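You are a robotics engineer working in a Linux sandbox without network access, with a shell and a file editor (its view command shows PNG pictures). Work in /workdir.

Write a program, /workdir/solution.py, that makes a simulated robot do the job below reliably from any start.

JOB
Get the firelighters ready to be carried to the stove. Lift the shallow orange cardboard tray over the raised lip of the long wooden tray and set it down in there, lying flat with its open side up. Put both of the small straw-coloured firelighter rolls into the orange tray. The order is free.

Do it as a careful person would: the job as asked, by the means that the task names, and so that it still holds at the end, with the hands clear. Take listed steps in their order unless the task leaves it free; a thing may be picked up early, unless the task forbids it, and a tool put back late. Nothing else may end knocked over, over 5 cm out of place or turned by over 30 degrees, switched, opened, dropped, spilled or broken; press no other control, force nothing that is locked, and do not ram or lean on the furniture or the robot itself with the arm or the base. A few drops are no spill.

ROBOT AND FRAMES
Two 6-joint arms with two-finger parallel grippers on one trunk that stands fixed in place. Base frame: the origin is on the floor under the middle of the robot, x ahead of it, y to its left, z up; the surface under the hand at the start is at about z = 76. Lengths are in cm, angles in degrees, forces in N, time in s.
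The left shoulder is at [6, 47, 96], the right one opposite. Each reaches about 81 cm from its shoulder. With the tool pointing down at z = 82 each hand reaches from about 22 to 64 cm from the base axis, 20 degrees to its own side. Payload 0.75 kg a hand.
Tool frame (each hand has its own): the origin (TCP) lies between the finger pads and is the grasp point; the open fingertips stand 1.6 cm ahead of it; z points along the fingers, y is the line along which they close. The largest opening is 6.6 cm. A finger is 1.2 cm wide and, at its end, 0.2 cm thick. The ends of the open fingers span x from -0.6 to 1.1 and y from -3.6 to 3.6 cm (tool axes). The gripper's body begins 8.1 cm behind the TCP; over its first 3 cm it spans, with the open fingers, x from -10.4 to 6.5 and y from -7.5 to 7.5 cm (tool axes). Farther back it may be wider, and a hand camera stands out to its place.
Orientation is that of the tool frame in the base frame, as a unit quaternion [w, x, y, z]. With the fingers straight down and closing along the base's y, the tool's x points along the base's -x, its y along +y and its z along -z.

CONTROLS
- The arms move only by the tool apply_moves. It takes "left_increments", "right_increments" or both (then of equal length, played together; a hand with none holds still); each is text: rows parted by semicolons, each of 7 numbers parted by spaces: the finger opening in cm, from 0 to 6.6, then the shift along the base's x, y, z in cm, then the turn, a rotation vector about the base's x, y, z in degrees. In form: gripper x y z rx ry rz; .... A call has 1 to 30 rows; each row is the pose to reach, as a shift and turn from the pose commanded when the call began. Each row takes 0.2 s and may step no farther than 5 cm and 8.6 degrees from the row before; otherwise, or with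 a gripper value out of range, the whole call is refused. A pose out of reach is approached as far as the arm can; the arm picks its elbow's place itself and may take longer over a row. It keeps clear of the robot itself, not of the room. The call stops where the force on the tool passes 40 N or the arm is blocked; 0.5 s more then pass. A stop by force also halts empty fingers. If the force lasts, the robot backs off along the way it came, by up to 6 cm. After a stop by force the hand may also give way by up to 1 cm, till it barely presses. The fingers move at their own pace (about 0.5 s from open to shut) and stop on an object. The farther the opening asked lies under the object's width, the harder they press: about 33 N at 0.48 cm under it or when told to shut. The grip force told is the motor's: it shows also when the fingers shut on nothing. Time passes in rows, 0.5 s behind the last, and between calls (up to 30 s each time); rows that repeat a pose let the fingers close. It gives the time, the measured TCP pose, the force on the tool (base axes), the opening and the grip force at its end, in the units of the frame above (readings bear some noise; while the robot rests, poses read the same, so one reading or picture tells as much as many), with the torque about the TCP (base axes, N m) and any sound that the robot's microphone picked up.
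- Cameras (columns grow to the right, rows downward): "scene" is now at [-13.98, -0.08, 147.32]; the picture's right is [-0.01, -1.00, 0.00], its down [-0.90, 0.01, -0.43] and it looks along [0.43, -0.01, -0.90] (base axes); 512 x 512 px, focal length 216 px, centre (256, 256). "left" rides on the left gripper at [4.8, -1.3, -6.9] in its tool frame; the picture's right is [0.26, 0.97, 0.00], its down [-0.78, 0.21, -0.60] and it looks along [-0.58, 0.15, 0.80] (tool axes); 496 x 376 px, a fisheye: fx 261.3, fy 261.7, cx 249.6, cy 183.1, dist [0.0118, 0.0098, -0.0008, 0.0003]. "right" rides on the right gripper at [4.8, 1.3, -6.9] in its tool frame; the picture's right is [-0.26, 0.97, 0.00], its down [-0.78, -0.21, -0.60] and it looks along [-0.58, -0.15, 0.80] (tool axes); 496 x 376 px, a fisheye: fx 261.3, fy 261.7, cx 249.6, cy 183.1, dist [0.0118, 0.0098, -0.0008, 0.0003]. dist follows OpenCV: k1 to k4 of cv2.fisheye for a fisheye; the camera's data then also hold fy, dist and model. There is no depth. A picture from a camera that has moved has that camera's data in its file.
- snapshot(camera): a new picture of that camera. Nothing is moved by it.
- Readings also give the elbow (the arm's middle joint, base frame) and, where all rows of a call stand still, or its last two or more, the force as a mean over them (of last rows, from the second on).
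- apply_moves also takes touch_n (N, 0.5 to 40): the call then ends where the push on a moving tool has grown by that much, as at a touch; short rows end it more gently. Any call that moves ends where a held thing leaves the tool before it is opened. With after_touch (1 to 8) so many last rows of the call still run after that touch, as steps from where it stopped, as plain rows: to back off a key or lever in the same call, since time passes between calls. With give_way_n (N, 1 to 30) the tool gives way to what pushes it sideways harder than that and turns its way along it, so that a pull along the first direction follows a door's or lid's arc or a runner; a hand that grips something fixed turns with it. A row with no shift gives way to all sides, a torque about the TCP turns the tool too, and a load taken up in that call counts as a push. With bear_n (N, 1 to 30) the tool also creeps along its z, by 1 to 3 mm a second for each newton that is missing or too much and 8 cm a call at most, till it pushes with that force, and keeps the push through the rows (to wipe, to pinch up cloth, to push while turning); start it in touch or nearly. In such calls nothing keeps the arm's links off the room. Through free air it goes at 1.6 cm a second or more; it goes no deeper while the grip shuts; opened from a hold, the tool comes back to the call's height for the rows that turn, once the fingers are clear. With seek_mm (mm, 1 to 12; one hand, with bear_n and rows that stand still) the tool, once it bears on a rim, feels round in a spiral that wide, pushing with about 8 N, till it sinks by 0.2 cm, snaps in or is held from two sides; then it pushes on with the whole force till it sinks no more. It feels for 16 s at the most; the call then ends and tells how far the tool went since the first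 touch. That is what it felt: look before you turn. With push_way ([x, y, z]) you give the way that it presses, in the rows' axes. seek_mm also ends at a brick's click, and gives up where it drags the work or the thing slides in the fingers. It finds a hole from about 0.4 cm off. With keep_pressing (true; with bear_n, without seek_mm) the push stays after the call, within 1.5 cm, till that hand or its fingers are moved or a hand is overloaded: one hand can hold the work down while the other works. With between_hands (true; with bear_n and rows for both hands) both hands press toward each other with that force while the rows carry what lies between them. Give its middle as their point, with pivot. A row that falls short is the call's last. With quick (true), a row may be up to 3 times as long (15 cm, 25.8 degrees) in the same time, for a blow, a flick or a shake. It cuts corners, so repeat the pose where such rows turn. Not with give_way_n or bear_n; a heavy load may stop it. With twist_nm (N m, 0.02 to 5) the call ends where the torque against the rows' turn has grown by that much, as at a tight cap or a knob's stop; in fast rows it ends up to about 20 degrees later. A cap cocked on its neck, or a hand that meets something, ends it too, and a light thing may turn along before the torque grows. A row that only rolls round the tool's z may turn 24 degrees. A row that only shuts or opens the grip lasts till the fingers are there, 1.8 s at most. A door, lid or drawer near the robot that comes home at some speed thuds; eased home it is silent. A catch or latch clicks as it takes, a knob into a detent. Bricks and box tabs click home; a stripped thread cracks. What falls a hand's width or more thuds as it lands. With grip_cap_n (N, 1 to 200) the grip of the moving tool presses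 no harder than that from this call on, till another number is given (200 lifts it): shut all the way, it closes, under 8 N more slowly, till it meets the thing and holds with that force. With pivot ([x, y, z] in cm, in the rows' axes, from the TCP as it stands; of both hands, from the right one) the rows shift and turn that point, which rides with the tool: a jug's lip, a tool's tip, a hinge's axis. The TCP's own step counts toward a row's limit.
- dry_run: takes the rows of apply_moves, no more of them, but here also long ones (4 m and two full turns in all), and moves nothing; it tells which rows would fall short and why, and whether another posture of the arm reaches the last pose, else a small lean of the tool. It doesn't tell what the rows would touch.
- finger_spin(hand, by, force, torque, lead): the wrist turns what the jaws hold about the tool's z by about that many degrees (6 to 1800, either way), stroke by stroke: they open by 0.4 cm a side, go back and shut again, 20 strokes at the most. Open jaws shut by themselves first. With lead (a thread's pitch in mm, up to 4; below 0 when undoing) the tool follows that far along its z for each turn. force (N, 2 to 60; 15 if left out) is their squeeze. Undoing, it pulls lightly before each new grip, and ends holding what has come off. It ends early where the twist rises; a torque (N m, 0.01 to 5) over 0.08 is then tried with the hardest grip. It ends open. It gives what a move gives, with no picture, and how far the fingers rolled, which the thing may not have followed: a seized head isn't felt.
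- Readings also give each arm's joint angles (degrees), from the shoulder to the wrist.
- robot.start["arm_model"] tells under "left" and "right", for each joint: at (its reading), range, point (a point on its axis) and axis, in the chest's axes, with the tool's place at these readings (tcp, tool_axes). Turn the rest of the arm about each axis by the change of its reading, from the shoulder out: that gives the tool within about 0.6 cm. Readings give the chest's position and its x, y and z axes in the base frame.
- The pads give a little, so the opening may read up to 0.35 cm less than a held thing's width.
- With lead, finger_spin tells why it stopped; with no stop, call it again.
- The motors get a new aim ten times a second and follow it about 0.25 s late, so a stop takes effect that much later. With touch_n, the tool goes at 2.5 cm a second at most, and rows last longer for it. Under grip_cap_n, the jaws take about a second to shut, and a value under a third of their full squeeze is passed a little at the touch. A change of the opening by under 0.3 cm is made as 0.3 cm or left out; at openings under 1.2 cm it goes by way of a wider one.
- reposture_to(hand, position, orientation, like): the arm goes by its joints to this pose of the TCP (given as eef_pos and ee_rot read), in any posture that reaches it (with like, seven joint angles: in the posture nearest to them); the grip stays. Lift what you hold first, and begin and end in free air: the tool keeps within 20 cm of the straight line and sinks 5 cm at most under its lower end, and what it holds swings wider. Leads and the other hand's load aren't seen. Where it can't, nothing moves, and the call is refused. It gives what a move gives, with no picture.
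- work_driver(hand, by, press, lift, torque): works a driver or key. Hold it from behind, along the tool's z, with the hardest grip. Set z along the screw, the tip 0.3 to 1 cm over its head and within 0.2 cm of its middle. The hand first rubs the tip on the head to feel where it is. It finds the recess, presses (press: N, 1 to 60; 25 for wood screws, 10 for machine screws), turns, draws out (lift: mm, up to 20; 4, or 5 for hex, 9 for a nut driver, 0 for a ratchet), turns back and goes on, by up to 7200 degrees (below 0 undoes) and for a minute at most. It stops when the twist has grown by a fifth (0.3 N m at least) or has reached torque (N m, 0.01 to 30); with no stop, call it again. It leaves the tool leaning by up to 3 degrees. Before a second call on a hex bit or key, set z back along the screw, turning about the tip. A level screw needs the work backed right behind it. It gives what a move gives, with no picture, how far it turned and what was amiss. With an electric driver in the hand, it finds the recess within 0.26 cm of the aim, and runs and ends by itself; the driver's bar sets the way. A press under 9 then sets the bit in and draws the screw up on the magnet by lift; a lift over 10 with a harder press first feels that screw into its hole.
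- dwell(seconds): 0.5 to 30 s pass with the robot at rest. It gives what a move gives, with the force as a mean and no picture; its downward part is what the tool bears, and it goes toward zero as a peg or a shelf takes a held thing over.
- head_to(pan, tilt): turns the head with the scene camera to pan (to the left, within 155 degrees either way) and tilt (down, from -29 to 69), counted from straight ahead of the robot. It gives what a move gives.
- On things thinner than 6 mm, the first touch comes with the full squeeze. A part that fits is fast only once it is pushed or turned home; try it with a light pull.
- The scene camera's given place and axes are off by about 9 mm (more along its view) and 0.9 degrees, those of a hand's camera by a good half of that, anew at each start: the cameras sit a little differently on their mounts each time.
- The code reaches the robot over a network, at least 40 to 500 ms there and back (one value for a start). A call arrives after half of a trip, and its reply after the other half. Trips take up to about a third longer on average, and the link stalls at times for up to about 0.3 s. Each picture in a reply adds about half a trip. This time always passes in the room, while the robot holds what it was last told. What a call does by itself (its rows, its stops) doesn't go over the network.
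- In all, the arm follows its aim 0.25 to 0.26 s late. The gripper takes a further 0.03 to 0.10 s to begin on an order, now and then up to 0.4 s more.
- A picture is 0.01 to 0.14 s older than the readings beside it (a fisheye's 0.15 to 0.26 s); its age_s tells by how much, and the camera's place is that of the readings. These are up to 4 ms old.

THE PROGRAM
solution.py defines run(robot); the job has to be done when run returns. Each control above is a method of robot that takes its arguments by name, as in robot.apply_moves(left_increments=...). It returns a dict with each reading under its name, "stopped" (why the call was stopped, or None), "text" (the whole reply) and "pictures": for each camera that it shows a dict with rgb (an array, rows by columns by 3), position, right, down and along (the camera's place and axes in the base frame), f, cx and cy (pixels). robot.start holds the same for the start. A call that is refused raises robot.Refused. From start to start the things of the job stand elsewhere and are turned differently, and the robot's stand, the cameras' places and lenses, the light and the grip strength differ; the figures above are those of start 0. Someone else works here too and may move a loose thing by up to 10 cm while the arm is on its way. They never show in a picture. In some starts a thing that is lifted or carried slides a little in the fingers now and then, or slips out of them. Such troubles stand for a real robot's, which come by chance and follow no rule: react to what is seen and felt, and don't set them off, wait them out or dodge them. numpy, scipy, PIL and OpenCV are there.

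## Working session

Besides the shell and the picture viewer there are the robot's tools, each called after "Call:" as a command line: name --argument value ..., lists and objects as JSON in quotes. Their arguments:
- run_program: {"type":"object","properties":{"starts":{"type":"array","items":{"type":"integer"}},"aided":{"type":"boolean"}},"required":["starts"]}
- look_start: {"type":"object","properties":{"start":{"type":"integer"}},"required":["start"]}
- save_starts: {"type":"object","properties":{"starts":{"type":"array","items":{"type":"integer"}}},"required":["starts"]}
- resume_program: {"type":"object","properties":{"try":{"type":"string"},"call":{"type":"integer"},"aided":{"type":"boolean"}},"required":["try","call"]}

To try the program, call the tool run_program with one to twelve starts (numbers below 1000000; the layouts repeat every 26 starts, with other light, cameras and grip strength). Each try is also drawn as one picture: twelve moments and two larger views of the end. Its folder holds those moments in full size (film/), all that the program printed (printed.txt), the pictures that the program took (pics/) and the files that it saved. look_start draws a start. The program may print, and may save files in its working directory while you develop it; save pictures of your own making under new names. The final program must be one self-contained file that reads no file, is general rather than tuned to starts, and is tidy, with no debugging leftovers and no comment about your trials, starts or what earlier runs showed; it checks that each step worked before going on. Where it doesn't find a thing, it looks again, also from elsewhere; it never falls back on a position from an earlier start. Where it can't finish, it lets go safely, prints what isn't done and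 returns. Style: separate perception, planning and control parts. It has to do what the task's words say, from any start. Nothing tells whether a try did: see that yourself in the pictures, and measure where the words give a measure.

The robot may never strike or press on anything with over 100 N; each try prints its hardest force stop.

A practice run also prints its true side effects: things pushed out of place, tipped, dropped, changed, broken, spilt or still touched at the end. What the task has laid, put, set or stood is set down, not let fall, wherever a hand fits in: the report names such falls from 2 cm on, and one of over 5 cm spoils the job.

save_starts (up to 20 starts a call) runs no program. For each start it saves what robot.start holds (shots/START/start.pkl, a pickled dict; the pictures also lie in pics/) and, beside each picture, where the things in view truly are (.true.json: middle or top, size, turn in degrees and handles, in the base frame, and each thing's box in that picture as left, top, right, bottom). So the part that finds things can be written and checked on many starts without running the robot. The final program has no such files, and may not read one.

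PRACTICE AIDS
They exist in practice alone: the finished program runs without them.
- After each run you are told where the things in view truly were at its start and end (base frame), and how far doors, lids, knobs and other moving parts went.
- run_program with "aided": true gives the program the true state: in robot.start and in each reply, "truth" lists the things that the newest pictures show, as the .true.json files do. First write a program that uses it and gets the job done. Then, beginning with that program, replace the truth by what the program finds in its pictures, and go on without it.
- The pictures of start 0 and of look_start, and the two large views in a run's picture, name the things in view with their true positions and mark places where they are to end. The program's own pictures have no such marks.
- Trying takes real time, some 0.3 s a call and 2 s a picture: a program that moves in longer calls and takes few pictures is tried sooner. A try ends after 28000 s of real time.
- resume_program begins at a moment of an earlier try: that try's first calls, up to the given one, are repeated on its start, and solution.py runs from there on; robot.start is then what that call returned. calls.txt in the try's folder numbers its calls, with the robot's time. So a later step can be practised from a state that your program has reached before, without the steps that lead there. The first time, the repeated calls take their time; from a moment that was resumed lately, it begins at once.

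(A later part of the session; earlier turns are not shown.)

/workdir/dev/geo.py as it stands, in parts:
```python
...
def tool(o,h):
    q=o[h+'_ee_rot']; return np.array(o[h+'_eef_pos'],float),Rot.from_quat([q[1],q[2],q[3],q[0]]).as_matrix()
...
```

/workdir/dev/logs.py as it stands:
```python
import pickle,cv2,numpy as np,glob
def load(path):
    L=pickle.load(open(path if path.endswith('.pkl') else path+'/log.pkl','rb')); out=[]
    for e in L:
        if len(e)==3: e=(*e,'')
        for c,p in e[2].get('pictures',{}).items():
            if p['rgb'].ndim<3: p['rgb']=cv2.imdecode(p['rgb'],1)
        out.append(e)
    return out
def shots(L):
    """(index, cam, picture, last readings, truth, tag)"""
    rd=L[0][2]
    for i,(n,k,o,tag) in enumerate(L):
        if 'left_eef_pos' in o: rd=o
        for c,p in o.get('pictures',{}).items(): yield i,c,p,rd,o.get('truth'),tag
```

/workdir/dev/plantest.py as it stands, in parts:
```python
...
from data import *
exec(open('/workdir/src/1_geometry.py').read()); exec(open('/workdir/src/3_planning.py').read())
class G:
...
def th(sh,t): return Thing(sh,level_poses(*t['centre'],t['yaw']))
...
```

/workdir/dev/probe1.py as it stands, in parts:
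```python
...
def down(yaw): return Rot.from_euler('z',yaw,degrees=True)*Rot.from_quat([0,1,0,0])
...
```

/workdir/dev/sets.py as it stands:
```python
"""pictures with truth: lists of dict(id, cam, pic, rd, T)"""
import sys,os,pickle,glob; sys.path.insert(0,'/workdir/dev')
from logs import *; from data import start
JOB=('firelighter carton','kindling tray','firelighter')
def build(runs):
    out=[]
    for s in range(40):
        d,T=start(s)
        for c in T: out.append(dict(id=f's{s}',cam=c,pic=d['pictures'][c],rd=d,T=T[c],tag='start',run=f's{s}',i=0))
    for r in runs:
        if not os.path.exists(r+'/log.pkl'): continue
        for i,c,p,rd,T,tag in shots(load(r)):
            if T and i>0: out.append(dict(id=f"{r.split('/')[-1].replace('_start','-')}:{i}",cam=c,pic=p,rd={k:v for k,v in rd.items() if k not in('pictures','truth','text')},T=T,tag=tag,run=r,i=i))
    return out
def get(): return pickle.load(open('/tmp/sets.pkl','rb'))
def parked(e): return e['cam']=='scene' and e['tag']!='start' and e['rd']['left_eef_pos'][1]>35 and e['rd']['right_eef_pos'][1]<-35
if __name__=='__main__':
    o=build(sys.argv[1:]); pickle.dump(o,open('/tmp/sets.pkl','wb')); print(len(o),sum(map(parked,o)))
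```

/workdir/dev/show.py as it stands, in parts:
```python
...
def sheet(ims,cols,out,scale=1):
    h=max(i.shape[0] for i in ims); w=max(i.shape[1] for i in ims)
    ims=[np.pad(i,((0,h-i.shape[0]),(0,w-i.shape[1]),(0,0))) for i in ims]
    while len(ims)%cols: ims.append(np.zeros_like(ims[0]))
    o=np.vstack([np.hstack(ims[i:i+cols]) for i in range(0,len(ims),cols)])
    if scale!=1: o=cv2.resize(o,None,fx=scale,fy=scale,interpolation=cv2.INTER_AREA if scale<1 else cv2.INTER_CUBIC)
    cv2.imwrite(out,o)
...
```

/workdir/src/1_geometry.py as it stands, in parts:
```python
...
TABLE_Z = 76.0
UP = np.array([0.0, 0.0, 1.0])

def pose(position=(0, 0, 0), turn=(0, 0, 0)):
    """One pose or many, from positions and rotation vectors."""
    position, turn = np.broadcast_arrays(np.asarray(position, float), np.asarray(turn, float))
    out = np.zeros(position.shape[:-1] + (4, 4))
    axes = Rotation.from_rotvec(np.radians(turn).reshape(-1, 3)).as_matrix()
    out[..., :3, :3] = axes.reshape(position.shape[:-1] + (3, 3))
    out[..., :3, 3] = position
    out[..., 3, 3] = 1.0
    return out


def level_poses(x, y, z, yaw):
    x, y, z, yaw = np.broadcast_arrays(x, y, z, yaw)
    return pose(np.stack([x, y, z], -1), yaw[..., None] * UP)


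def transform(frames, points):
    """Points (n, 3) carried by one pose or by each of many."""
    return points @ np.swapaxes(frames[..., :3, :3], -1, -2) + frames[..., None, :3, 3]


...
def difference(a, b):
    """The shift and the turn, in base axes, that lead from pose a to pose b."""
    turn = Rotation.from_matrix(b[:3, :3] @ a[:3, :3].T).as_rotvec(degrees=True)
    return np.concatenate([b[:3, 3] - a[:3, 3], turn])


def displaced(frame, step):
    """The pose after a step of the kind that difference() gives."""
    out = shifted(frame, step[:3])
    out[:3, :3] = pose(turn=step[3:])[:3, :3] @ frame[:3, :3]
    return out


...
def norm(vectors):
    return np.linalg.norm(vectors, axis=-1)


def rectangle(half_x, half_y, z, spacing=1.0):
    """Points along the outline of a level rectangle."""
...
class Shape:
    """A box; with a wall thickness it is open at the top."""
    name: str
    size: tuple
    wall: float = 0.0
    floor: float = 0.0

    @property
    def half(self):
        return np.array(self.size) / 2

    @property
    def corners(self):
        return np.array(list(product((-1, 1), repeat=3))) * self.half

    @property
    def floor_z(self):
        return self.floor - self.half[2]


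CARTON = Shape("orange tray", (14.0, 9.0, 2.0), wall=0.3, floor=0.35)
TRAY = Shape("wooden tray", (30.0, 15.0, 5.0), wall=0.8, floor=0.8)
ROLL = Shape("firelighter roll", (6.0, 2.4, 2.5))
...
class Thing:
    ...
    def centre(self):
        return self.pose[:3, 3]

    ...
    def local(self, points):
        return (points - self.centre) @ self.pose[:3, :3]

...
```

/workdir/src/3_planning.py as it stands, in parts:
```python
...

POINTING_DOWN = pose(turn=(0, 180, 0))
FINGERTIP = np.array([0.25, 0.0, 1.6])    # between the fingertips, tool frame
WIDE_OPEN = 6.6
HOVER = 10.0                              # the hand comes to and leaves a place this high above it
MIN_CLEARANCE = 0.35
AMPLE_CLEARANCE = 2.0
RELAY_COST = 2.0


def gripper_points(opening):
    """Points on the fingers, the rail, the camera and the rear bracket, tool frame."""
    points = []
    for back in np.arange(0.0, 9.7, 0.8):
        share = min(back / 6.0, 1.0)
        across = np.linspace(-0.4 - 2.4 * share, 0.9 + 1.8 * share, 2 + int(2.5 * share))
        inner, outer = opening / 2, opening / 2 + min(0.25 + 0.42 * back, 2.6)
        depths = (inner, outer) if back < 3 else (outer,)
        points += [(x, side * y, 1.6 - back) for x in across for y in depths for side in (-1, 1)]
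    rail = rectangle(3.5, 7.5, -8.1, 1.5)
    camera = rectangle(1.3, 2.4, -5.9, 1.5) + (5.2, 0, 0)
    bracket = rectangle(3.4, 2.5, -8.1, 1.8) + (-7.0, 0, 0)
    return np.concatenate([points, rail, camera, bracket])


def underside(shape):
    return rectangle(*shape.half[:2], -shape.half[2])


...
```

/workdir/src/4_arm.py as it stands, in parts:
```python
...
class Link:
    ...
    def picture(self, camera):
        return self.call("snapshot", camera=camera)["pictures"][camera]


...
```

View /workdir/v/a.png

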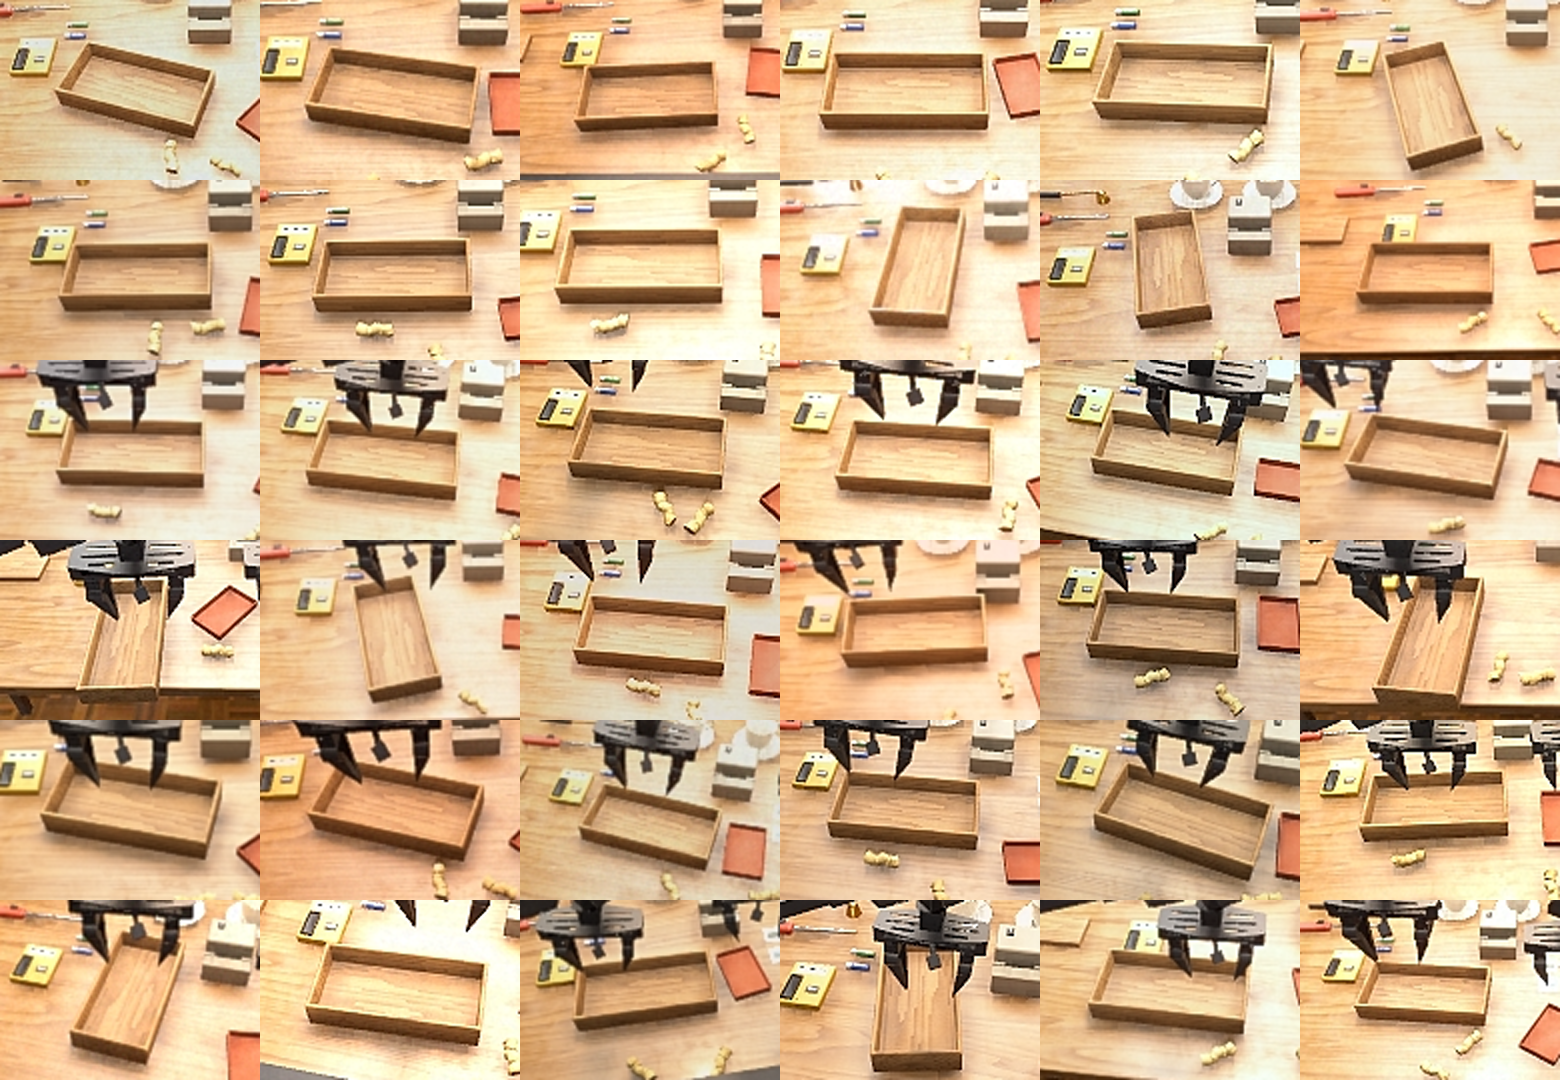

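```bash
cd /workdir && cat > src/2a_view.py <<'E'


# ======================================================================================
# Perception: pictures
# ======================================================================================

def smoothed(image, sigma):
    return cv2.GaussianBlur(image, (0, 0), sigma)


def grown(mask, radius):
    disc = cv2.getStructuringElement(cv2.MORPH_ELLIPSE, (2 * radius + 1, 2 * radius + 1))
    return cv2.dilate(mask.astype(np.uint8), disc) > 0


def ramp(values, low, high):
    return np.clip((values - low) / (high - low), 0, 1)


class View:
    """A picture, its camera and the colour maps that tell the things apart."""

    def __init__(self, picture, mount_error=(0, 0, 0)):
        left, _, right = np.linalg.svd(np.array([picture["right"], picture["down"], picture["along"]], float))
        self.axes = left @ right
        self.eye = picture["position"] + np.asarray(mount_error) @ self.axes
        self.focal = np.array([picture["f"], picture.get("fy", picture["f"])])
        self.centre = np.array([picture["cx"], picture["cy"]])
        self.fisheye = picture["dist"] if picture.get("model") == "fisheye" else None
        self.rgb = picture["rgb"].astype(np.float32)

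        red, green, blue = np.moveaxis(smoothed(self.rgb, 0.5 if self.fisheye is None else 1.0), -1, 0)
        self.brightness = np.log(red + green + blue + 30)
        self.warmth = (red - blue) / (red + 30)
        self.redness = (red - green) / (np.abs(red - blue) + 12)
        self.yellowness = (1.6 * green - 0.6 * red - blue) / (green + 30)
        self.hidden = (self.warmth < 0.17) & (red < 150)    # the robot's dark grey, and deep shade

    def lens_gain(self, angle):
        return np.polyval([*self.fisheye[::-1], 1.0], angle ** 2)

    def project(self, points):
        seen = (points - self.eye) @ self.axes.T
        if self.fisheye is None:
            scale = 1 / np.maximum(seen[..., 2], 1e-3)
        else:
            aside = norm(seen[..., :2]) + 1e-9
            angle = np.arctan2(aside, seen[..., 2])
            scale = angle * self.lens_gain(angle) / aside
        return self.centre + self.focal * seen[..., :2] * scale[..., None]

    def rays(self, pixels):
        flat = (pixels - self.centre) / self.focal
        radius = norm(flat) + 1e-9
        angle = np.arctan(radius)
        if self.fisheye is not None:
            for _ in range(6):
                angle = radius / self.lens_gain(angle)
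        return np.concatenate([flat * (np.sin(angle) / radius)[..., None], np.cos(angle)[..., None]], -1) @ self.axes

    def at(self, image, pixels, outside=0.0):
        """The values of a map at these pixels."""
        where = np.moveaxis(pixels, -1, 0)[::-1]
        return ndimage.map_coordinates(image.astype(np.float32), where, order=1, cval=outside)

    def shows(self, pixels):
        return self.at(self.hidden, pixels, outside=1.0) < 0.3


@dataclass
class Area:
    """A level grid, for looking at pictures from above."""
    middle: np.ndarray
    half: tuple
    cell: float

    @property
    def points(self):
        x, y = (np.arange(-half, half + self.cell / 2, self.cell) for half in self.half)
        return self.middle + np.stack(np.meshgrid(x, y, 0.0, indexing="ij"), -1)[:, :, 0]

    def patch(self, yaw, along, across):
        """A kernel that averages over a turned rectangle, given by its extents."""
        reach = int(np.hypot(np.abs(along).max(), np.abs(across).max()) / self.cell) + 1
        x, y = np.mgrid[-reach:reach + 1, -reach:reach + 1] * self.cell
        cos, sin = np.cos(np.radians(yaw)), np.sin(np.radians(yaw))
        kernel = np.ones(x.shape, np.float32)
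        for values, (low, high) in ((cos * x + sin * y, along), (cos * y - sin * x, across)):
            kernel *= np.clip(np.minimum(values - low, high - values) / self.cell + 0.5, 0, 1)
        return kernel / kernel.sum()


def averaged(image, kernel):
    return cv2.filter2D(image.astype(np.float32), -1, kernel, borderType=cv2.BORDER_CONSTANT)


WORK_MIDDLE, WORK_HALF = np.array([43.0, 3.0, TABLE_Z]), (27.0, 39.0)    # what the hands can reach of the table
E
cat > src/2b_tray.py <<'E'


# ======================================================================================
# Perception: the wooden tray
# ======================================================================================

def tray_edges(spacing):
    """Points on the top and bottom edges of the walls' faces: place, edge direction, face normal, way into the face."""
    edges = []
    for quarter, inner, top in product(range(4), (False, True), (False, True)):
        half_length, half_depth = (TRAY.half[:2] if quarter % 2 == 0 else TRAY.half[1::-1]) - inner * TRAY.wall
        z = TRAY.half[2] if top else TRAY.floor_z if inner else -TRAY.half[2]
        turn = pose(turn=90 * quarter * UP)[:3, :3]
        for along in np.linspace(-1, 1, int(2 * half_length / spacing)) * (half_length - 0.8):
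            edges.append(np.array([[along, half_depth, z], [1, 0, 0], [0, -1 if inner else 1, 0],
                                   [0, 0, -1 if top else 1]]) @ turn.T)
    return np.moveaxis(np.array(edges), 1, 0)


def tray_contrast(view, poses, spacing, blur):
    """How much darker the walls' faces are than the rim, floor and table beside them, if the tray stood so."""
    places, *directions = tray_edges(spacing)
    places = transform(poses, places)
    along, normal, inward = (transform(poses, direction) - poses[:, None, :3, 3] for direction in directions)
    facing = np.sum((view.eye - places) * normal, -1) / norm(view.eye - places)
    pixels = view.project(places)
    along, inward = (view.project(places + direction) - pixels for direction in (along, inward))
    across = along[..., ::-1] * [1, -1] / norm(along)[..., None]
    across *= np.sign(np.sum(across * inward, -1))[..., None] * (0.3 + blur)
    wood = ~grown(view.hidden | (view.redness > ORANGE), 1)
    brightness = smoothed(view.brightness, blur)
    step = view.at(brightness, pixels - across) - view.at(brightness, pixels + across)
    weights = ramp(facing, 0.0, 0.2)
    seen = view.at(wood, pixels - across) * view.at(wood, pixels + across)
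    return np.sum(weights * seen * np.tanh(step / 0.25), -1) / np.sum(weights, -1)


def best_tray_poses(view, around, reach, steps, spacing, blur, count=1):
    shifts = [np.arange(-half, half + step / 2, step) for half, step in zip(reach, steps)]
    spots = around + np.stack(np.meshgrid(*shifts, indexing="ij"), -1)
    x, y, yaw = spots.reshape(-1, 3).T
    poses = level_poses(x, y, TABLE_Z + TRAY.half[2], yaw)
    scores = np.concatenate([tray_contrast(view, part, spacing, blur) for part in np.array_split(poses, 1 + len(x) // 8000)])
    scores = scores.reshape(spots.shape[:-1])
    peaks = scores == ndimage.maximum_filter(scores, 5)
    best = np.argsort(-scores[peaks])[:count]
    return list(zip(scores[peaks][best], spots[peaks][best]))


def find_tray(view, near=None):
    """The wooden tray in a picture of the head camera, anywhere or up to a hand's width from where it was."""
    if near is None:
        guesses = best_tray_poses(view, (*WORK_MIDDLE[:2], 0), (*WORK_HALF, 90), (1.5, 1.5, 7.5), 5.0, 2.0, count=6)
    else:
        guesses = best_tray_poses(view, (*near.centre[:2], near.yaw), (12, 12, 30), (1.2, 1.2, 6), 4.0, 1.6, count=4)
    fits = []
    for _, spot in guesses:
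        [(_, spot)] = best_tray_poses(view, spot, (1.6, 1.6, 6), (0.4, 0.4, 2), 2.0, 0.8)
        fits += best_tray_poses(view, spot, (0.45, 0.45, 1.5), (0.15, 0.15, 0.5), 1.0, 0.6)
    score, (x, y, yaw) = max(fits, key=lambda fit: fit[0])
    DBG.update(tray=sorted([(round(s,2),p.round(1)) for s,p in fits],key=lambda f:-f[0]))
    return Thing(TRAY, level_poses(x, y, TABLE_Z + TRAY.half[2], yaw)) if score > 0.1 else None
E
python - <<'E'
p='/workdir/src/1_geometry.py'; s=open(p).read()
s=s.replace('''    @property
    def corners(self):
        return transform''','''    @property
    def yaw(self):
        return np.degrees(np.arctan2(self.pose[1, 0], self.pose[0, 0]))

    @property
    def corners(self):
        return transform''')
open(p,'w').write(s)
E
cat > dev/lib.py <<'E'
import glob,sys,time
sys.path.insert(0,'/workdir/dev')
DBG={}; ORANGE=0.62
for f in sorted(glob.glob('/workdir/src/[1-4]*.py')): exec(compile(open(f).read(),f,'exec'))
from sets import get,parked; from show import sheet,lab; import geo
np.set_printoptions(precision=2,suppress=True,linewidth=200)
NAMES={CARTON:'firelighter carton',TRAY:'kindling tray',ROLL:'firelighter'}
def truth(e,sh):
    out=[]
    for t in e['T']:
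        if t['name']==NAMES[sh]: x=Thing(sh,level_poses(*t['centre'],t['yaw'])); x.true_tilt=t.get('tilt',0); out.append(x)
    return out
def dyaw(a,b): return (a.yaw-b.yaw+90)%180-90
def outline(im,view,th,col,s=1):
    c=th.corners
    for i in range(8):
        for b in (1,2,4):
            if not i&b: cv2.polylines(im,[np.round(((view.project(np.linspace(c[i],c[i|b],12))+.5)*s-.5)*16).astype(np.int32)],False,col,1,cv2.LINE_AA,4)
def toolpose(rd,h):
    P,R=geo.tool(rd,h); m=np.eye(4); m[:3,:3]=R; m[:3,3]=P; return m
E
cat > dev/t_tray.py <<'E'
from lib import *
D=get(); seen=set(); res=[]
for e in D:
    if e['cam']!='scene' or not(parked(e) or e['tag']=='start') or not truth(e,TRAY): continue
    if e['tag']=='start' and int(e['id'][1:])%2: continue
    v=View(e['pic']); t0=time.time(); t=find_tray(v); T=truth(e,TRAY)[0]
    f=DBG['tray']; other=max([s for s,p in f if norm(p[:2]-f[0][1][:2])>4],default=0)
    r=[*(t.centre-T.centre)[:2],dyaw(t,T),f[0][0],other,time.time()-t0]; res.append(r)
    if e['run'] not in seen or abs(r[0])>3 or abs(r[1])>3: print(e['id'],np.array(r))
    seen.add(e['run'])
res=np.array(res); print(res.min(0),res.max(0))
E
cd dev && timeout 550 python t_tray.py
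```

```text
s0 [ 1.   -0.85  0.    0.89  0.52  2.51]
s2 [-0.65  1.9  -0.5   0.64  0.61  2.14]
s4 [1.35 1.95 0.   0.85 0.49 1.93]
s6 [-1.05  0.2  -0.5   0.9   0.5   2.06]
s8 [1.85 0.9  2.   0.48 0.28 2.07]
s10 [ 3.45 -1.85  0.5   0.85  0.49  2.19]
s12 [-0.6  -2.25  1.    0.9   0.4   2.1 ]
s14 [-1.45  0.55  0.5   0.84  0.48  2.04]
s16 [-1.5  -1.5   0.    0.88  0.47  2.12]
s18 [-0.6   0.35 -1.    0.86  0.46  2.24]
s20 [-0.85 -0.65 -1.5   0.64  0.24  2.16]
s22 [ 0.35 -0.9  -1.    0.87  0.64  1.99]
s24 [-1.1  -1.    0.5   0.67  0.34  2.14]
s26 [ 1.25 -1.4   1.    0.82  0.54  2.09]
s28 [ 1.    1.05 -1.    0.91  0.63  2.17]
s30 [ 2.1  -1.2  -1.5   0.85  0.45  2.16]
s32 [ 0.45 -1.45  0.    0.9   0.41  2.26]
s34 [-0.6  -1.6  -1.5   0.54  0.29  2.19]
s36 [-0.25  1.4   0.    0.87  0.64  2.07]
s38 [ 0.75 -0.6   1.    0.88  0.36  2.16]
005-0:4 [ 1.4  -0.85 -0.5   0.91  0.56  2.11]
005-3:4 [-0.05 -0.95  0.    0.91  0.52  2.04]
005-6:4 [-1.05  0.35 -0.5   0.92  0.43  2.2 ]
005-7:4 [ 0.8   1.05 -0.5   0.88  0.48  2.18]
006-10:6 [ 2.75 -2.55  0.5   0.88  0.52  2.02]
006-11:6 [-2.35  0.25  1.5   0.63  0.39  2.18]
006-12:6 [-0.75 -2.1   1.5   0.9   0.6   2.07]
006-2:6 [-0.9  -0.95 -1.    0.89  0.5   2.12]
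006-4:6 [1.65 2.1  0.   0.91 0.37 2.07]
006-5:6 [ 2.75 -1.8   0.    0.79  0.22  2.07]
006-8:6 [ 1.85  0.45 -1.5   0.83  0.31  2.26]
006-9:6 [0.25 0.45 1.5  0.88 0.75 1.94]
[-2.35 -2.55 -1.5   0.48  0.21  1.84] [3.45 2.1  2.   0.92 0.75 2.51]
```

```bash
cd /workdir/dev && cat > /tmp/a.py <<'E'
import sys; sys.path.insert(0,'/workdir/dev')
from lib import *
D=get(); rng=np.random.default_rng(0)
H=[e for e in D if e['cam']!='scene' and e['tag']!='start' and truth(e,CARTON) and e['rd'][e['cam']+'_eef_pos'][2]<92]
ims=[]
for k in rng.choice(len(H),12,replace=False):
    e=H[k]; v=View(e['pic']); im=lab(e['pic']['rgb'],e['id'])
    f=cv2.applyColorMap((ramp(v.redness,0.3,0.94)*255).astype(np.uint8),cv2.COLORMAP_JET); f[v.hidden]=0
    ims+=[im,f]
sheet(ims,6,'../v/a.png',0.55)
E
python /tmp/a.py
```

```text
(no output)
```

View /workdir/v/a.png

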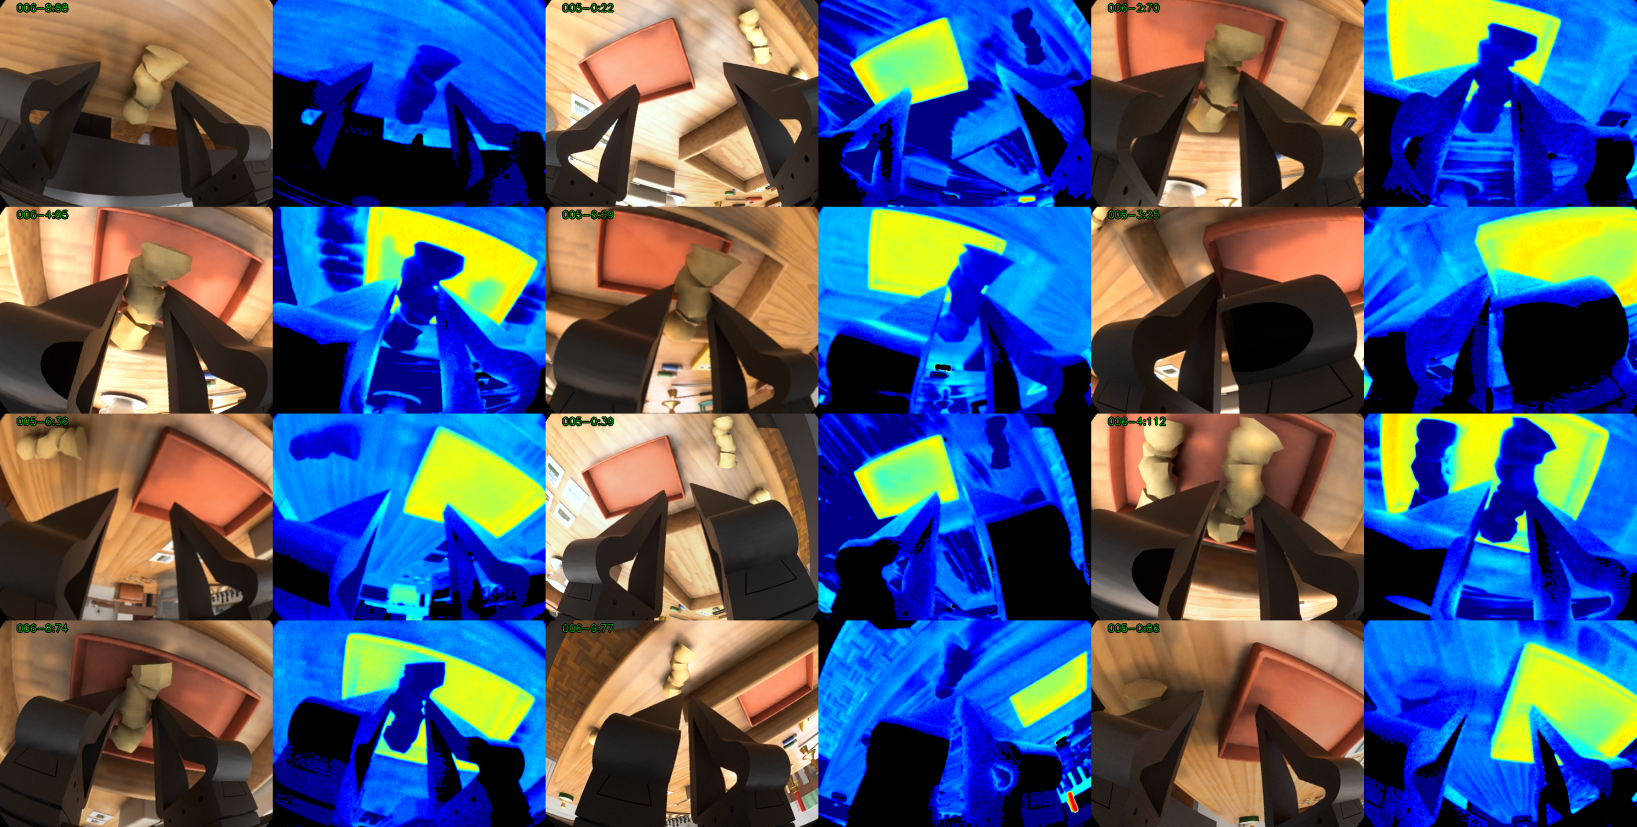

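```bash
cd /workdir/dev && cat > /tmp/a.py <<'E'
import sys; sys.path.insert(0,'/workdir/dev')
from lib import *
D=get(); ims=[]
for e in [e for e in D if e['cam']!='scene' and e['i'] in(4,5) and e['tag']!='start'][:6]+[e for e in D if e['cam']!='scene' and e['tag']=='start'][:6]:
    im=lab(e['pic']['rgb'],e['id']+e['cam']); v=View(e['pic']); T=toolpose(e['rd'],e['cam'])
    for p in v.project(transform(T,gripper_points(6.6)[:-60])): cv2.circle(im,tuple(np.round(p).astype(int)),1,(0,255,0),-1)
    ims.append(im)
sheet(ims,4,'../v/a.png',0.8)
E
python /tmp/a.py
```

```text
(no output)
```

View /workdir/v/a.png

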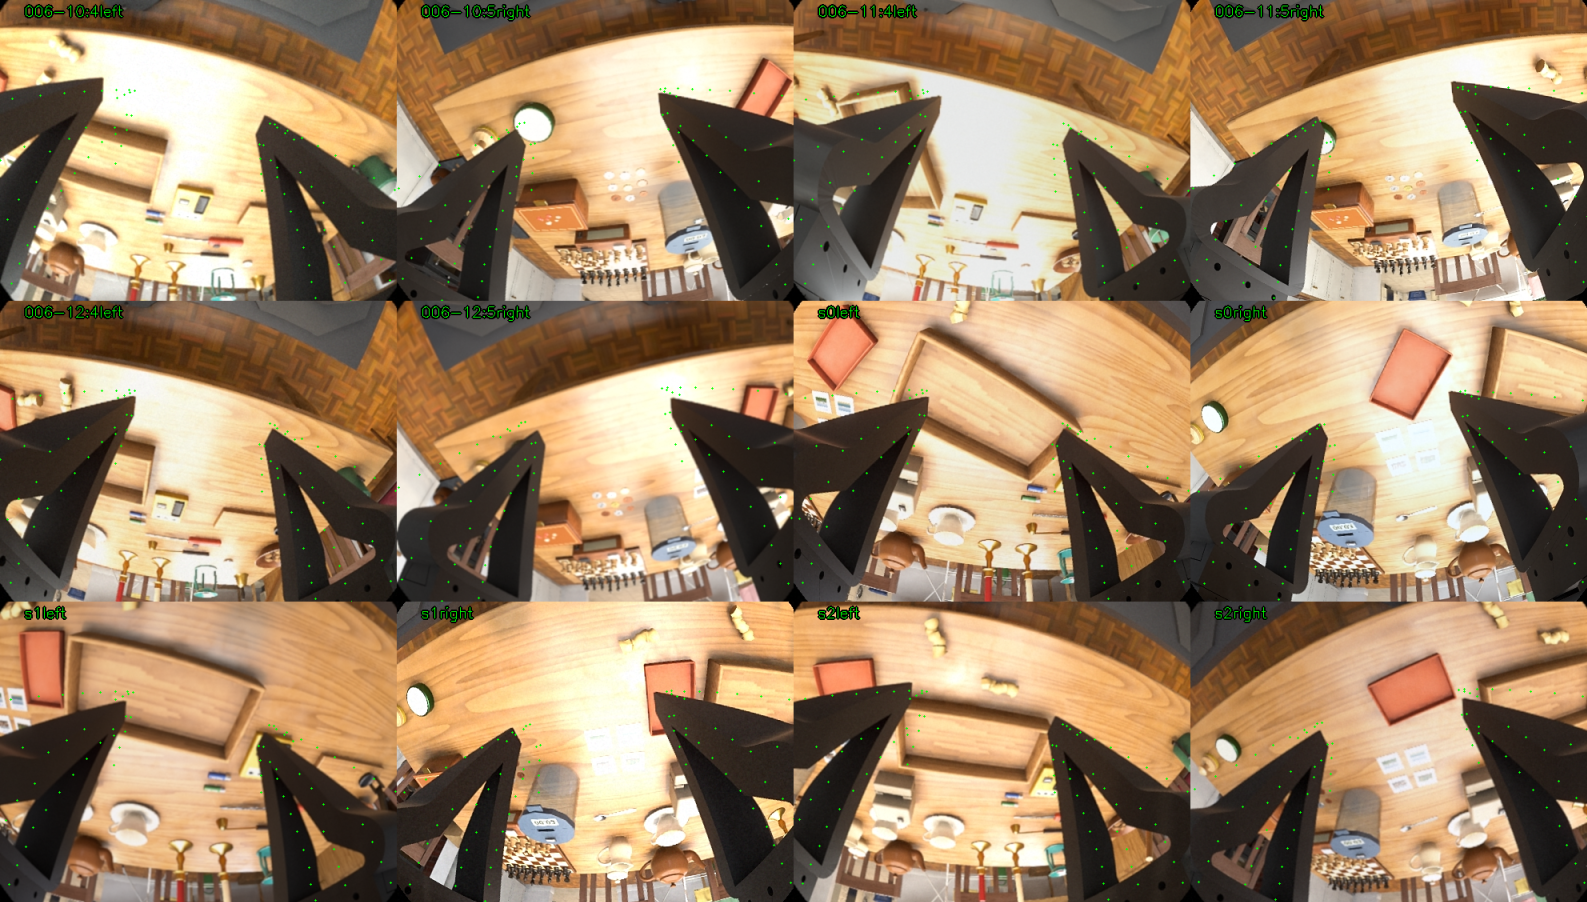

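```bash
cd /workdir/dev && cat > /tmp/a.py <<'E'
import sys; sys.path.insert(0,'/workdir/dev')
from lib import *
D=get()
def tips(views,tool,TIP):
    dark=np.all([(v.warmth<0.42)&(v.rgb[...,0]<125) for v in views],0)
    dark=cv2.morphologyEx(dark.astype(np.uint8),cv2.MORPH_OPEN,np.ones((3,3)))
    out=[]; ex=views[0].project(transform(tool,TIP))
    for p in ex:
        u,w=np.round(p).astype(int); win=dark[max(w-55,0):w+55,u-60:u+60]
        l,n=ndimage.label(win); big=l==np.argmax(np.bincount(l.ravel())[1:])+1
        P=np.argwhere(big)[:,::-1]+[u-60,max(w-55,0)]
        d=np.array([0.45*np.sign(ex.mean(0)[0]-p[0]),-1]); out.append(P[np.argmax(P@d)])
    return np.array(out,float)
TIP=np.array([[.7,-3.4,1.6],[.7,3.4,1.6]])
R={'left':[],'right':[]}
for e in D:
    if e['cam']=='scene' or e['tag']!='start': continue
    v=View(e['pic']); T=toolpose(e['rd'],e['cam']); t=tips([v],T,TIP)
    f=least_squares(lambda s:(v.project(transform(T,TIP)-s@v.axes)-t).ravel(),np.zeros(3))
    R[e['cam']].append([*(f.x@v.axes@T[:3,:3]),*f.fun])
for c in R:
    r=np.array(R[c]); print(c,'median',np.median(r,0),'sd',r.std(0)); print(np.sort(np.abs(r[:,3:]-np.median(r[:,3:],0)).max(1))[-8:], np.sort(norm(r[:,:3]))[-5:])
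E
python /tmp/a.py
```

```text
left median [ 0.01  0.01 -0.01 -0.15  0.75  0.22 -0.81] sd [0.59 0.46 1.32 0.45 2.28 0.6  2.32]
[ 0.79  0.81  0.89  1.1   1.15  1.22  1.43 14.4 ] [1.18 1.21 1.26 1.79 8.25]
right median [ 0.04 -0.03 -0.26 -0.14 -0.51  0.09  0.47] sd [0.46 0.35 0.59 0.21 0.75 0.14 0.69]
[0.9  0.96 1.03 1.2  1.31 1.43 1.48 1.66] [1.08 1.26 1.37 1.88 2.16]
```

```bash
cd /workdir && python - <<'E'
p='src/3_planning.py'; s=open(p).read()
a=s.index('def gripper_points'); b=s.index('def underside')
s=s[:a]+s[b:]
s=s.replace('''POINTING_DOWN = pose(turn=(0, 180, 0))
FINGERTIP = np.array([0.25, 0.0, 1.6])    # between the fingertips, tool frame
WIDE_OPEN = 6.6
''','')
open(p,'w').write(s)
p='src/1_geometry.py'; s=open(p).read()
s+='''
POINTING_DOWN = pose(turn=(0, 180, 0))
FINGERTIP = np.array([0.25, 0.0, 1.6])    # between the fingertips, tool frame
WIDE_OPEN = 6.6


def finger_points(opening, side):
    """Points on one of the wedge-shaped fingers, tool frame."""
    points = []
    for back in np.arange(0.0, 9.7, 0.8):
        share = min(back / 6.0, 1.0)
        across = np.linspace(-0.4 - 2.4 * share, 0.9 + 1.8 * share, 2 + int(2.5 * share))
        inner, outer = opening / 2, opening / 2 + min(0.25 + 0.42 * back, 2.6)
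        points += [(x, side * y, FINGERTIP[2] - back) for x in across for y in ((inner, outer) if back < 3 else (outer,))]
    return np.array(points)


def gripper_points(opening):
    """Points on the fingers, the rail, the camera and the rear bracket, tool frame."""
    rail = rectangle(3.5, 7.5, -8.1, 1.5)
    camera = rectangle(1.3, 2.4, -5.9, 1.5) + (5.2, 0, 0)
    bracket = rectangle(3.4, 2.5, -8.1, 1.8) + (-7.0, 0, 0)
    return np.concatenate([finger_points(opening, -1), finger_points(opening, 1), rail, camera, bracket])
'''
open(p,'w').write(s)
p='src/2a_view.py'; s=open(p).read()
s=s.replace("(np.abs(red - blue) + 12)","(np.abs(red - blue) + 8)")
s=s.replace('''class View:''','''ORANGE = 0.6    # redness above which a pixel belongs to the carton rather than to wood


class View:''')
s=s.replace('''        return self.at(self.hidden, pixels, outside=1.0) < 0.3
''','''        return self.at(self.hidden, pixels, outside=1.0) < 0.3

    def hide(self, points, margin):
        """Mark the part of the picture that a body with these points covers."""
        hull = cv2.convexHull(np.round(self.project(points)).astype(np.int32))
        self.hidden |= grown(cv2.fillConvexPoly(np.zeros(self.hidden.shape, np.uint8), hull, 1), margin)


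def hand_view(picture, mount_error, tool, opening):
    view = View(picture, mount_error)
    for side in (-1, 1):
        finger = finger_points(opening, side)
        inner_face = finger * [1, 0, 1] + [0, side * opening / 2, 0]
        view.hide(transform(tool, np.concatenate([finger, inner_face])), 3)
    return view


def measure_mount_error(pictures, tool):
    """How far a hand camera sits off its given place (camera axes), from where it sees the open fingertips.

    The pictures show the fingers over different ground; the last was taken at this tool pose.
    """
    views = [View(picture) for picture in pictures]
    view = views[-1]
    dark = np.all([(each.warmth < 0.42) & (each.rgb[..., 0] < 125) for each in views], axis=0)
    dark = ndimage.binary_opening(dark, np.ones((3, 3)))
    tips = transform(tool, np.array([[0.7, -3.4, FINGERTIP[2]], [0.7, 3.4, FINGERTIP[2]]]))
    expected, seen = view.project(tips), []
    for pixel in expected:
        corner = np.maximum(np.round(pixel).astype(int) - 60, 0)
        blobs, count = ndimage.label(dark[corner[1]:corner[1] + 120, corner[0]:corner[0] + 120])
        if not count:
            return None
        finger = np.argwhere(blobs == np.bincount(blobs.ravel())[1:].argmax() + 1)[:, ::-1] + corner
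        seen.append(finger[np.argmax(finger @ [0.45 * np.sign(expected[:, 0].mean() - pixel[0]), -1])])
    fit = least_squares(lambda error: (view.project(tips - error @ view.axes) - seen).ravel(), np.zeros(3))
    return fit.x if np.abs(fit.fun).max() < 3.5 and norm(fit.x) < 3.0 else None
''')
open(p,'w').write(s)
E
cat > src/2c_carton.py <<'E'


# ======================================================================================
# Perception: the carton
# ======================================================================================

BOX_EDGES = np.array([(corner, corner | bit) for corner in range(8) for bit in (1, 2, 4) if not corner & bit])


def beyond_outline(thing, eye, rays):
    """By how far rays pass outside of a box's outline; negative within it."""
    corners = thing.corners - eye
    normals = np.cross(corners[BOX_EDGES[:, 0]], corners[BOX_EDGES[:, 1]])
    normals *= (-np.sign(normals @ corners.mean(0)) / norm(normals))[:, None]
    bounding = normals[np.max(normals @ corners.T, axis=1) < 1e-6]
    return np.max(rays @ bounding.T, axis=-1) * norm(corners.mean(0))


def zero_crossings(field):
    """Where a map changes its sign between neighbouring pixels, as (column, row)."""
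    points = []
    for step in np.eye(2, dtype=int):
        here, there = field[:field.shape[0] - step[0], :field.shape[1] - step[1]], field[step[0]:, step[1]:]
        crossed = (here > 0) != (there > 0)
        points.append(np.argwhere(crossed) + (here / np.where(crossed, here - there, 1))[crossed][:, None] * step)
    return np.concatenate(points)[:, ::-1]


def behind_rim(tray, eye, rays):
    """Whether rays graze or hit the wooden tray's rim on their way down."""
    reach = (tray.centre[2] + TRAY.half[2] - eye[2]) / np.minimum(rays[:, 2], -1e-3)
    at_rim = eye + reach[:, None] * rays
    eye_side = np.sign(tray.local(eye)[:2]) * tray.local(at_rim)[:, :2] > TRAY.half[:2] - TRAY.wall - 0.9
    return np.any(eye_side & (np.abs(tray.local(eye)[:2]) > TRAY.half[:2] - 2.0), axis=-1)


class OrangePatch:
    """The orange pixels near an expected carton: rays through them and through their true edge."""

    def __init__(self, view, carton, margin, tray=None):
        self.view = view
        close = view.fisheye is not None
        field = smoothed(view.redness, 1.5) - ORANGE if close else view.redness - ORANGE
        solid = ndimage.binary_opening((field > 0) & ~view.hidden, np.ones((7, 7) if close else (2, 2)))
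        blobs, count = ndimage.label(solid)
        pixels = np.argwhere(solid)[::23 if close else 1, ::-1]
        rays = view.rays(pixels)
        near = beyond_outline(carton, view.eye, rays) < margin
        members = blobs[pixels[:, 1], pixels[:, 0]]
        belongs = np.bincount(members, near, count + 1) > 0.5 * np.bincount(members, minlength=count + 1)
        self.inside = rays[belongs[members]]

        patch = ndimage.binary_fill_holes(belongs[blobs])
        border = grown(patch, 2) & grown(~patch, 2)
        straw = ndimage.binary_opening(view.yellowness > STRAW, np.ones((9, 9))) if close else False
        covered = grown(view.hidden | straw, 7 if close else 2)
        pixels = zero_crossings(field)
        rays = view.rays(pixels[view.at(border & ~covered, pixels) > 0.9])
        if tray is not None:
            rays = rays[~behind_rim(tray, view.eye, rays)]
        self.edge = rays[::1 + len(rays) // 400]

    def fit(self, guess, leeway, frame=None, start=(0, 0, 0, 0, 0, 0)):
        """The carton's pose whose outline lies on the edge, and its misfit.

        leeway is how far the guess may be off, as a shift and a turn in the given frame.
        """
        frame = guess.pose if frame is None else frame
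        within_frame = np.linalg.inv(frame) @ guess.pose
        weight = np.sqrt(40 / len(self.edge))

        def carton(step):
            return Thing(CARTON, frame @ pose(step[:3], step[3:]) @ within_frame)

        def misfits(step, scale):
            off = beyond_outline(carton(step), self.view.eye, self.edge) / scale
            return np.concatenate([weight * np.sign(off) * np.sqrt(np.log1p(off ** 2)), step / leeway])

        step = np.array(start, float)
        for scale in (2.0, 0.7, 0.2):
            result = least_squares(misfits, step, args=(scale,), x_scale=leeway, ftol=1e-4, max_nfev=30)
            step = result.x
        return carton(step), result.cost

    def agreement(self, carton):
        """The share of the edge that lies on this carton's outline."""
        return np.mean(np.abs(beyond_outline(carton, self.view.eye, self.edge)) < 0.35)
E
echo "STRAW=0.1" >> src/2c_carton.py
cat >> dev/lib.py <<'E'
_M={}
def mount(D,e):
    k=(e['run'],e['cam'])
    if k not in _M:
        S=[x for x in D if x['run']==e['run'] and x['cam']==e['cam'] and x['rd'][e['cam']+'_finger_gap']>6.5][:2]
        _M[k]=measure_mount_error([x['pic'] for x in S],toolpose(S[-1]['rd'],e['cam'])) if S else None
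    return _M[k]
def view(D,e):
    if e['cam']=='scene': return View(e['pic'])
    m=mount(D,e); return hand_view(e['pic'],np.zeros(3) if m is None else m,toolpose(e['rd'],e['cam']),e['rd'][e['cam']+'_finger_gap'])
def dim(v,label):
    im=v.rgb.astype(np.uint8).copy(); im[v.hidden]=im[v.hidden]//2+np.array([0,0,70],np.uint8); return lab(im,label)
E
cat > dev/t_carton.py <<'E'
from lib import *
D=get(); rng=np.random.default_rng(0); ims=[]; R=[]
for e in D:
    if e['cam']=='scene' or e['tag']=='start' or not truth(e,CARTON): continue
    T=truth(e,CARTON)[0]; tool=toolpose(e['rd'],e['cam'])
    if T.true_tilt>1 or T.centre[2]>78 or norm((tool[:3,3]-T.centre)[:2])>9 or tool[2,3]>92: continue
    v=view(D,e); g=Thing(CARTON,displaced(T.pose,[*rng.uniform(-2.5,2.5,2),0,0,0,rng.uniform(-6,6)]))
    t0=time.time(); P=OrangePatch(v,g,3.0,truth(e,TRAY)[0] if T.centre[2]>77.4 and truth(e,TRAY) else None)
    if len(P.edge)<30: print(e['id'],'few'); continue
    c,cost=P.fit(g,np.array([3,3,.6,4,4,12])); c2,_=P.fit(T,np.array([3,3,.6,4,4,12]))
    r=[tool[2,3],*difference(T.pose,c.pose),norm(c.centre-c2.centre),cost,P.agreement(c),time.time()-t0]; R.append(r)
    bad=r[7]>.3 or r[9]<.75
    if bad: print(e['id'],np.array(r))
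    if bad or rng.random()<.05:
        im=dim(v,e['id']); outline(im,v,c,(0,255,0))
        for p in v.project(v.eye+P.edge): cv2.circle(im,tuple(np.round(p).astype(int)),1,(255,0,0),-1)
        ims.append(im)
R=np.array(R); print(len(R)); print(R.mean(0),R.std(0),np.abs(R).max(0),sep='\n'); print({k:m for k,m in __import__('lib')._M.items() if m is None})
sheet(ims[:20],4,'../v/a.png',0.8)
E
cd dev; python t_carton.py
```

```text
005-0:117 [81.34 -1.91  1.08  0.08  0.51  1.86  0.61  1.94  0.27  1.    0.06]
005-0:119 [80.36  2.35  0.47  0.44 -1.88 -2.15  6.46  0.02 24.05  0.69  0.07]
005-6:49 [78.86 -1.62  0.41  0.19  1.03  0.26 -1.21  1.59  0.13  1.    0.05]
005-6:72 [83.33 -0.27  0.6  -0.12  0.16  0.66 -2.74  0.49  2.28  0.98  0.08]
005-7:50 [79.68  0.6  -1.48  0.26  1.49  0.04 -0.12  0.05 33.35  0.68  0.06]
006-2:49 [79.48  0.3   4.61  0.29  0.04 -0.09  2.7   4.59 18.01  0.79  0.06]
006-2:91 [87.18 -0.16 -1.8  -0.37 -1.76  0.6   2.88  1.53  0.74  1.    0.06]
006-2:94 [82.84 -0.2  -1.64 -0.62 -2.11  0.88  3.16  1.38  7.98  0.92  0.06]
006-4:47 [85.87  1.43  0.33 -2.29  2.41  1.05  4.27  0.01 45.16  0.58  0.09]
006-4:50 [81.65  1.15  0.43 -1.65  4.1  -0.6   3.61  0.01 33.93  0.67  0.08]
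006-4:63 [79.12  1.98  6.33  1.03  0.66  0.07 25.95  0.06 59.92  0.28  0.08]
006-4:66 [88.6  -0.27 -0.26 -1.86  6.59  0.6  -0.76  0.05 39.43  0.58  0.08]
006-8:25 [78.29 -0.47  0.17 -0.02 -0.01  0.1  -1.3   0.36  0.26  1.    0.05]
006-9:61 [79.02 -1.5   1.24  0.03  0.   -0.13 -1.07  1.56  0.65  1.    0.05]
006-9:95 [86.95 -0.57  1.16 -0.07  0.05  0.44 -0.03  0.61  0.2   1.    0.05]
006-9:98 [83.25 -0.65  1.08 -0.28 -0.05  0.8  -0.59  0.61  0.53  1.    0.06]
006-9:149 [79.45  0.58  1.   -0.26  1.86  1.64  2.14  0.01 25.82  0.72  0.07]
154
[83.85  0.1   0.1  -0.07 -0.03  0.62  0.33  0.11  4.3   0.96  0.06]
[3.91 0.57 0.96 0.39 1.37 1.41 3.67 0.47 8.86 0.1  0.01]
[89.54  2.35  6.33  2.29  6.59  8.32 25.95  4.59 59.92  1.    0.09]
{}
```

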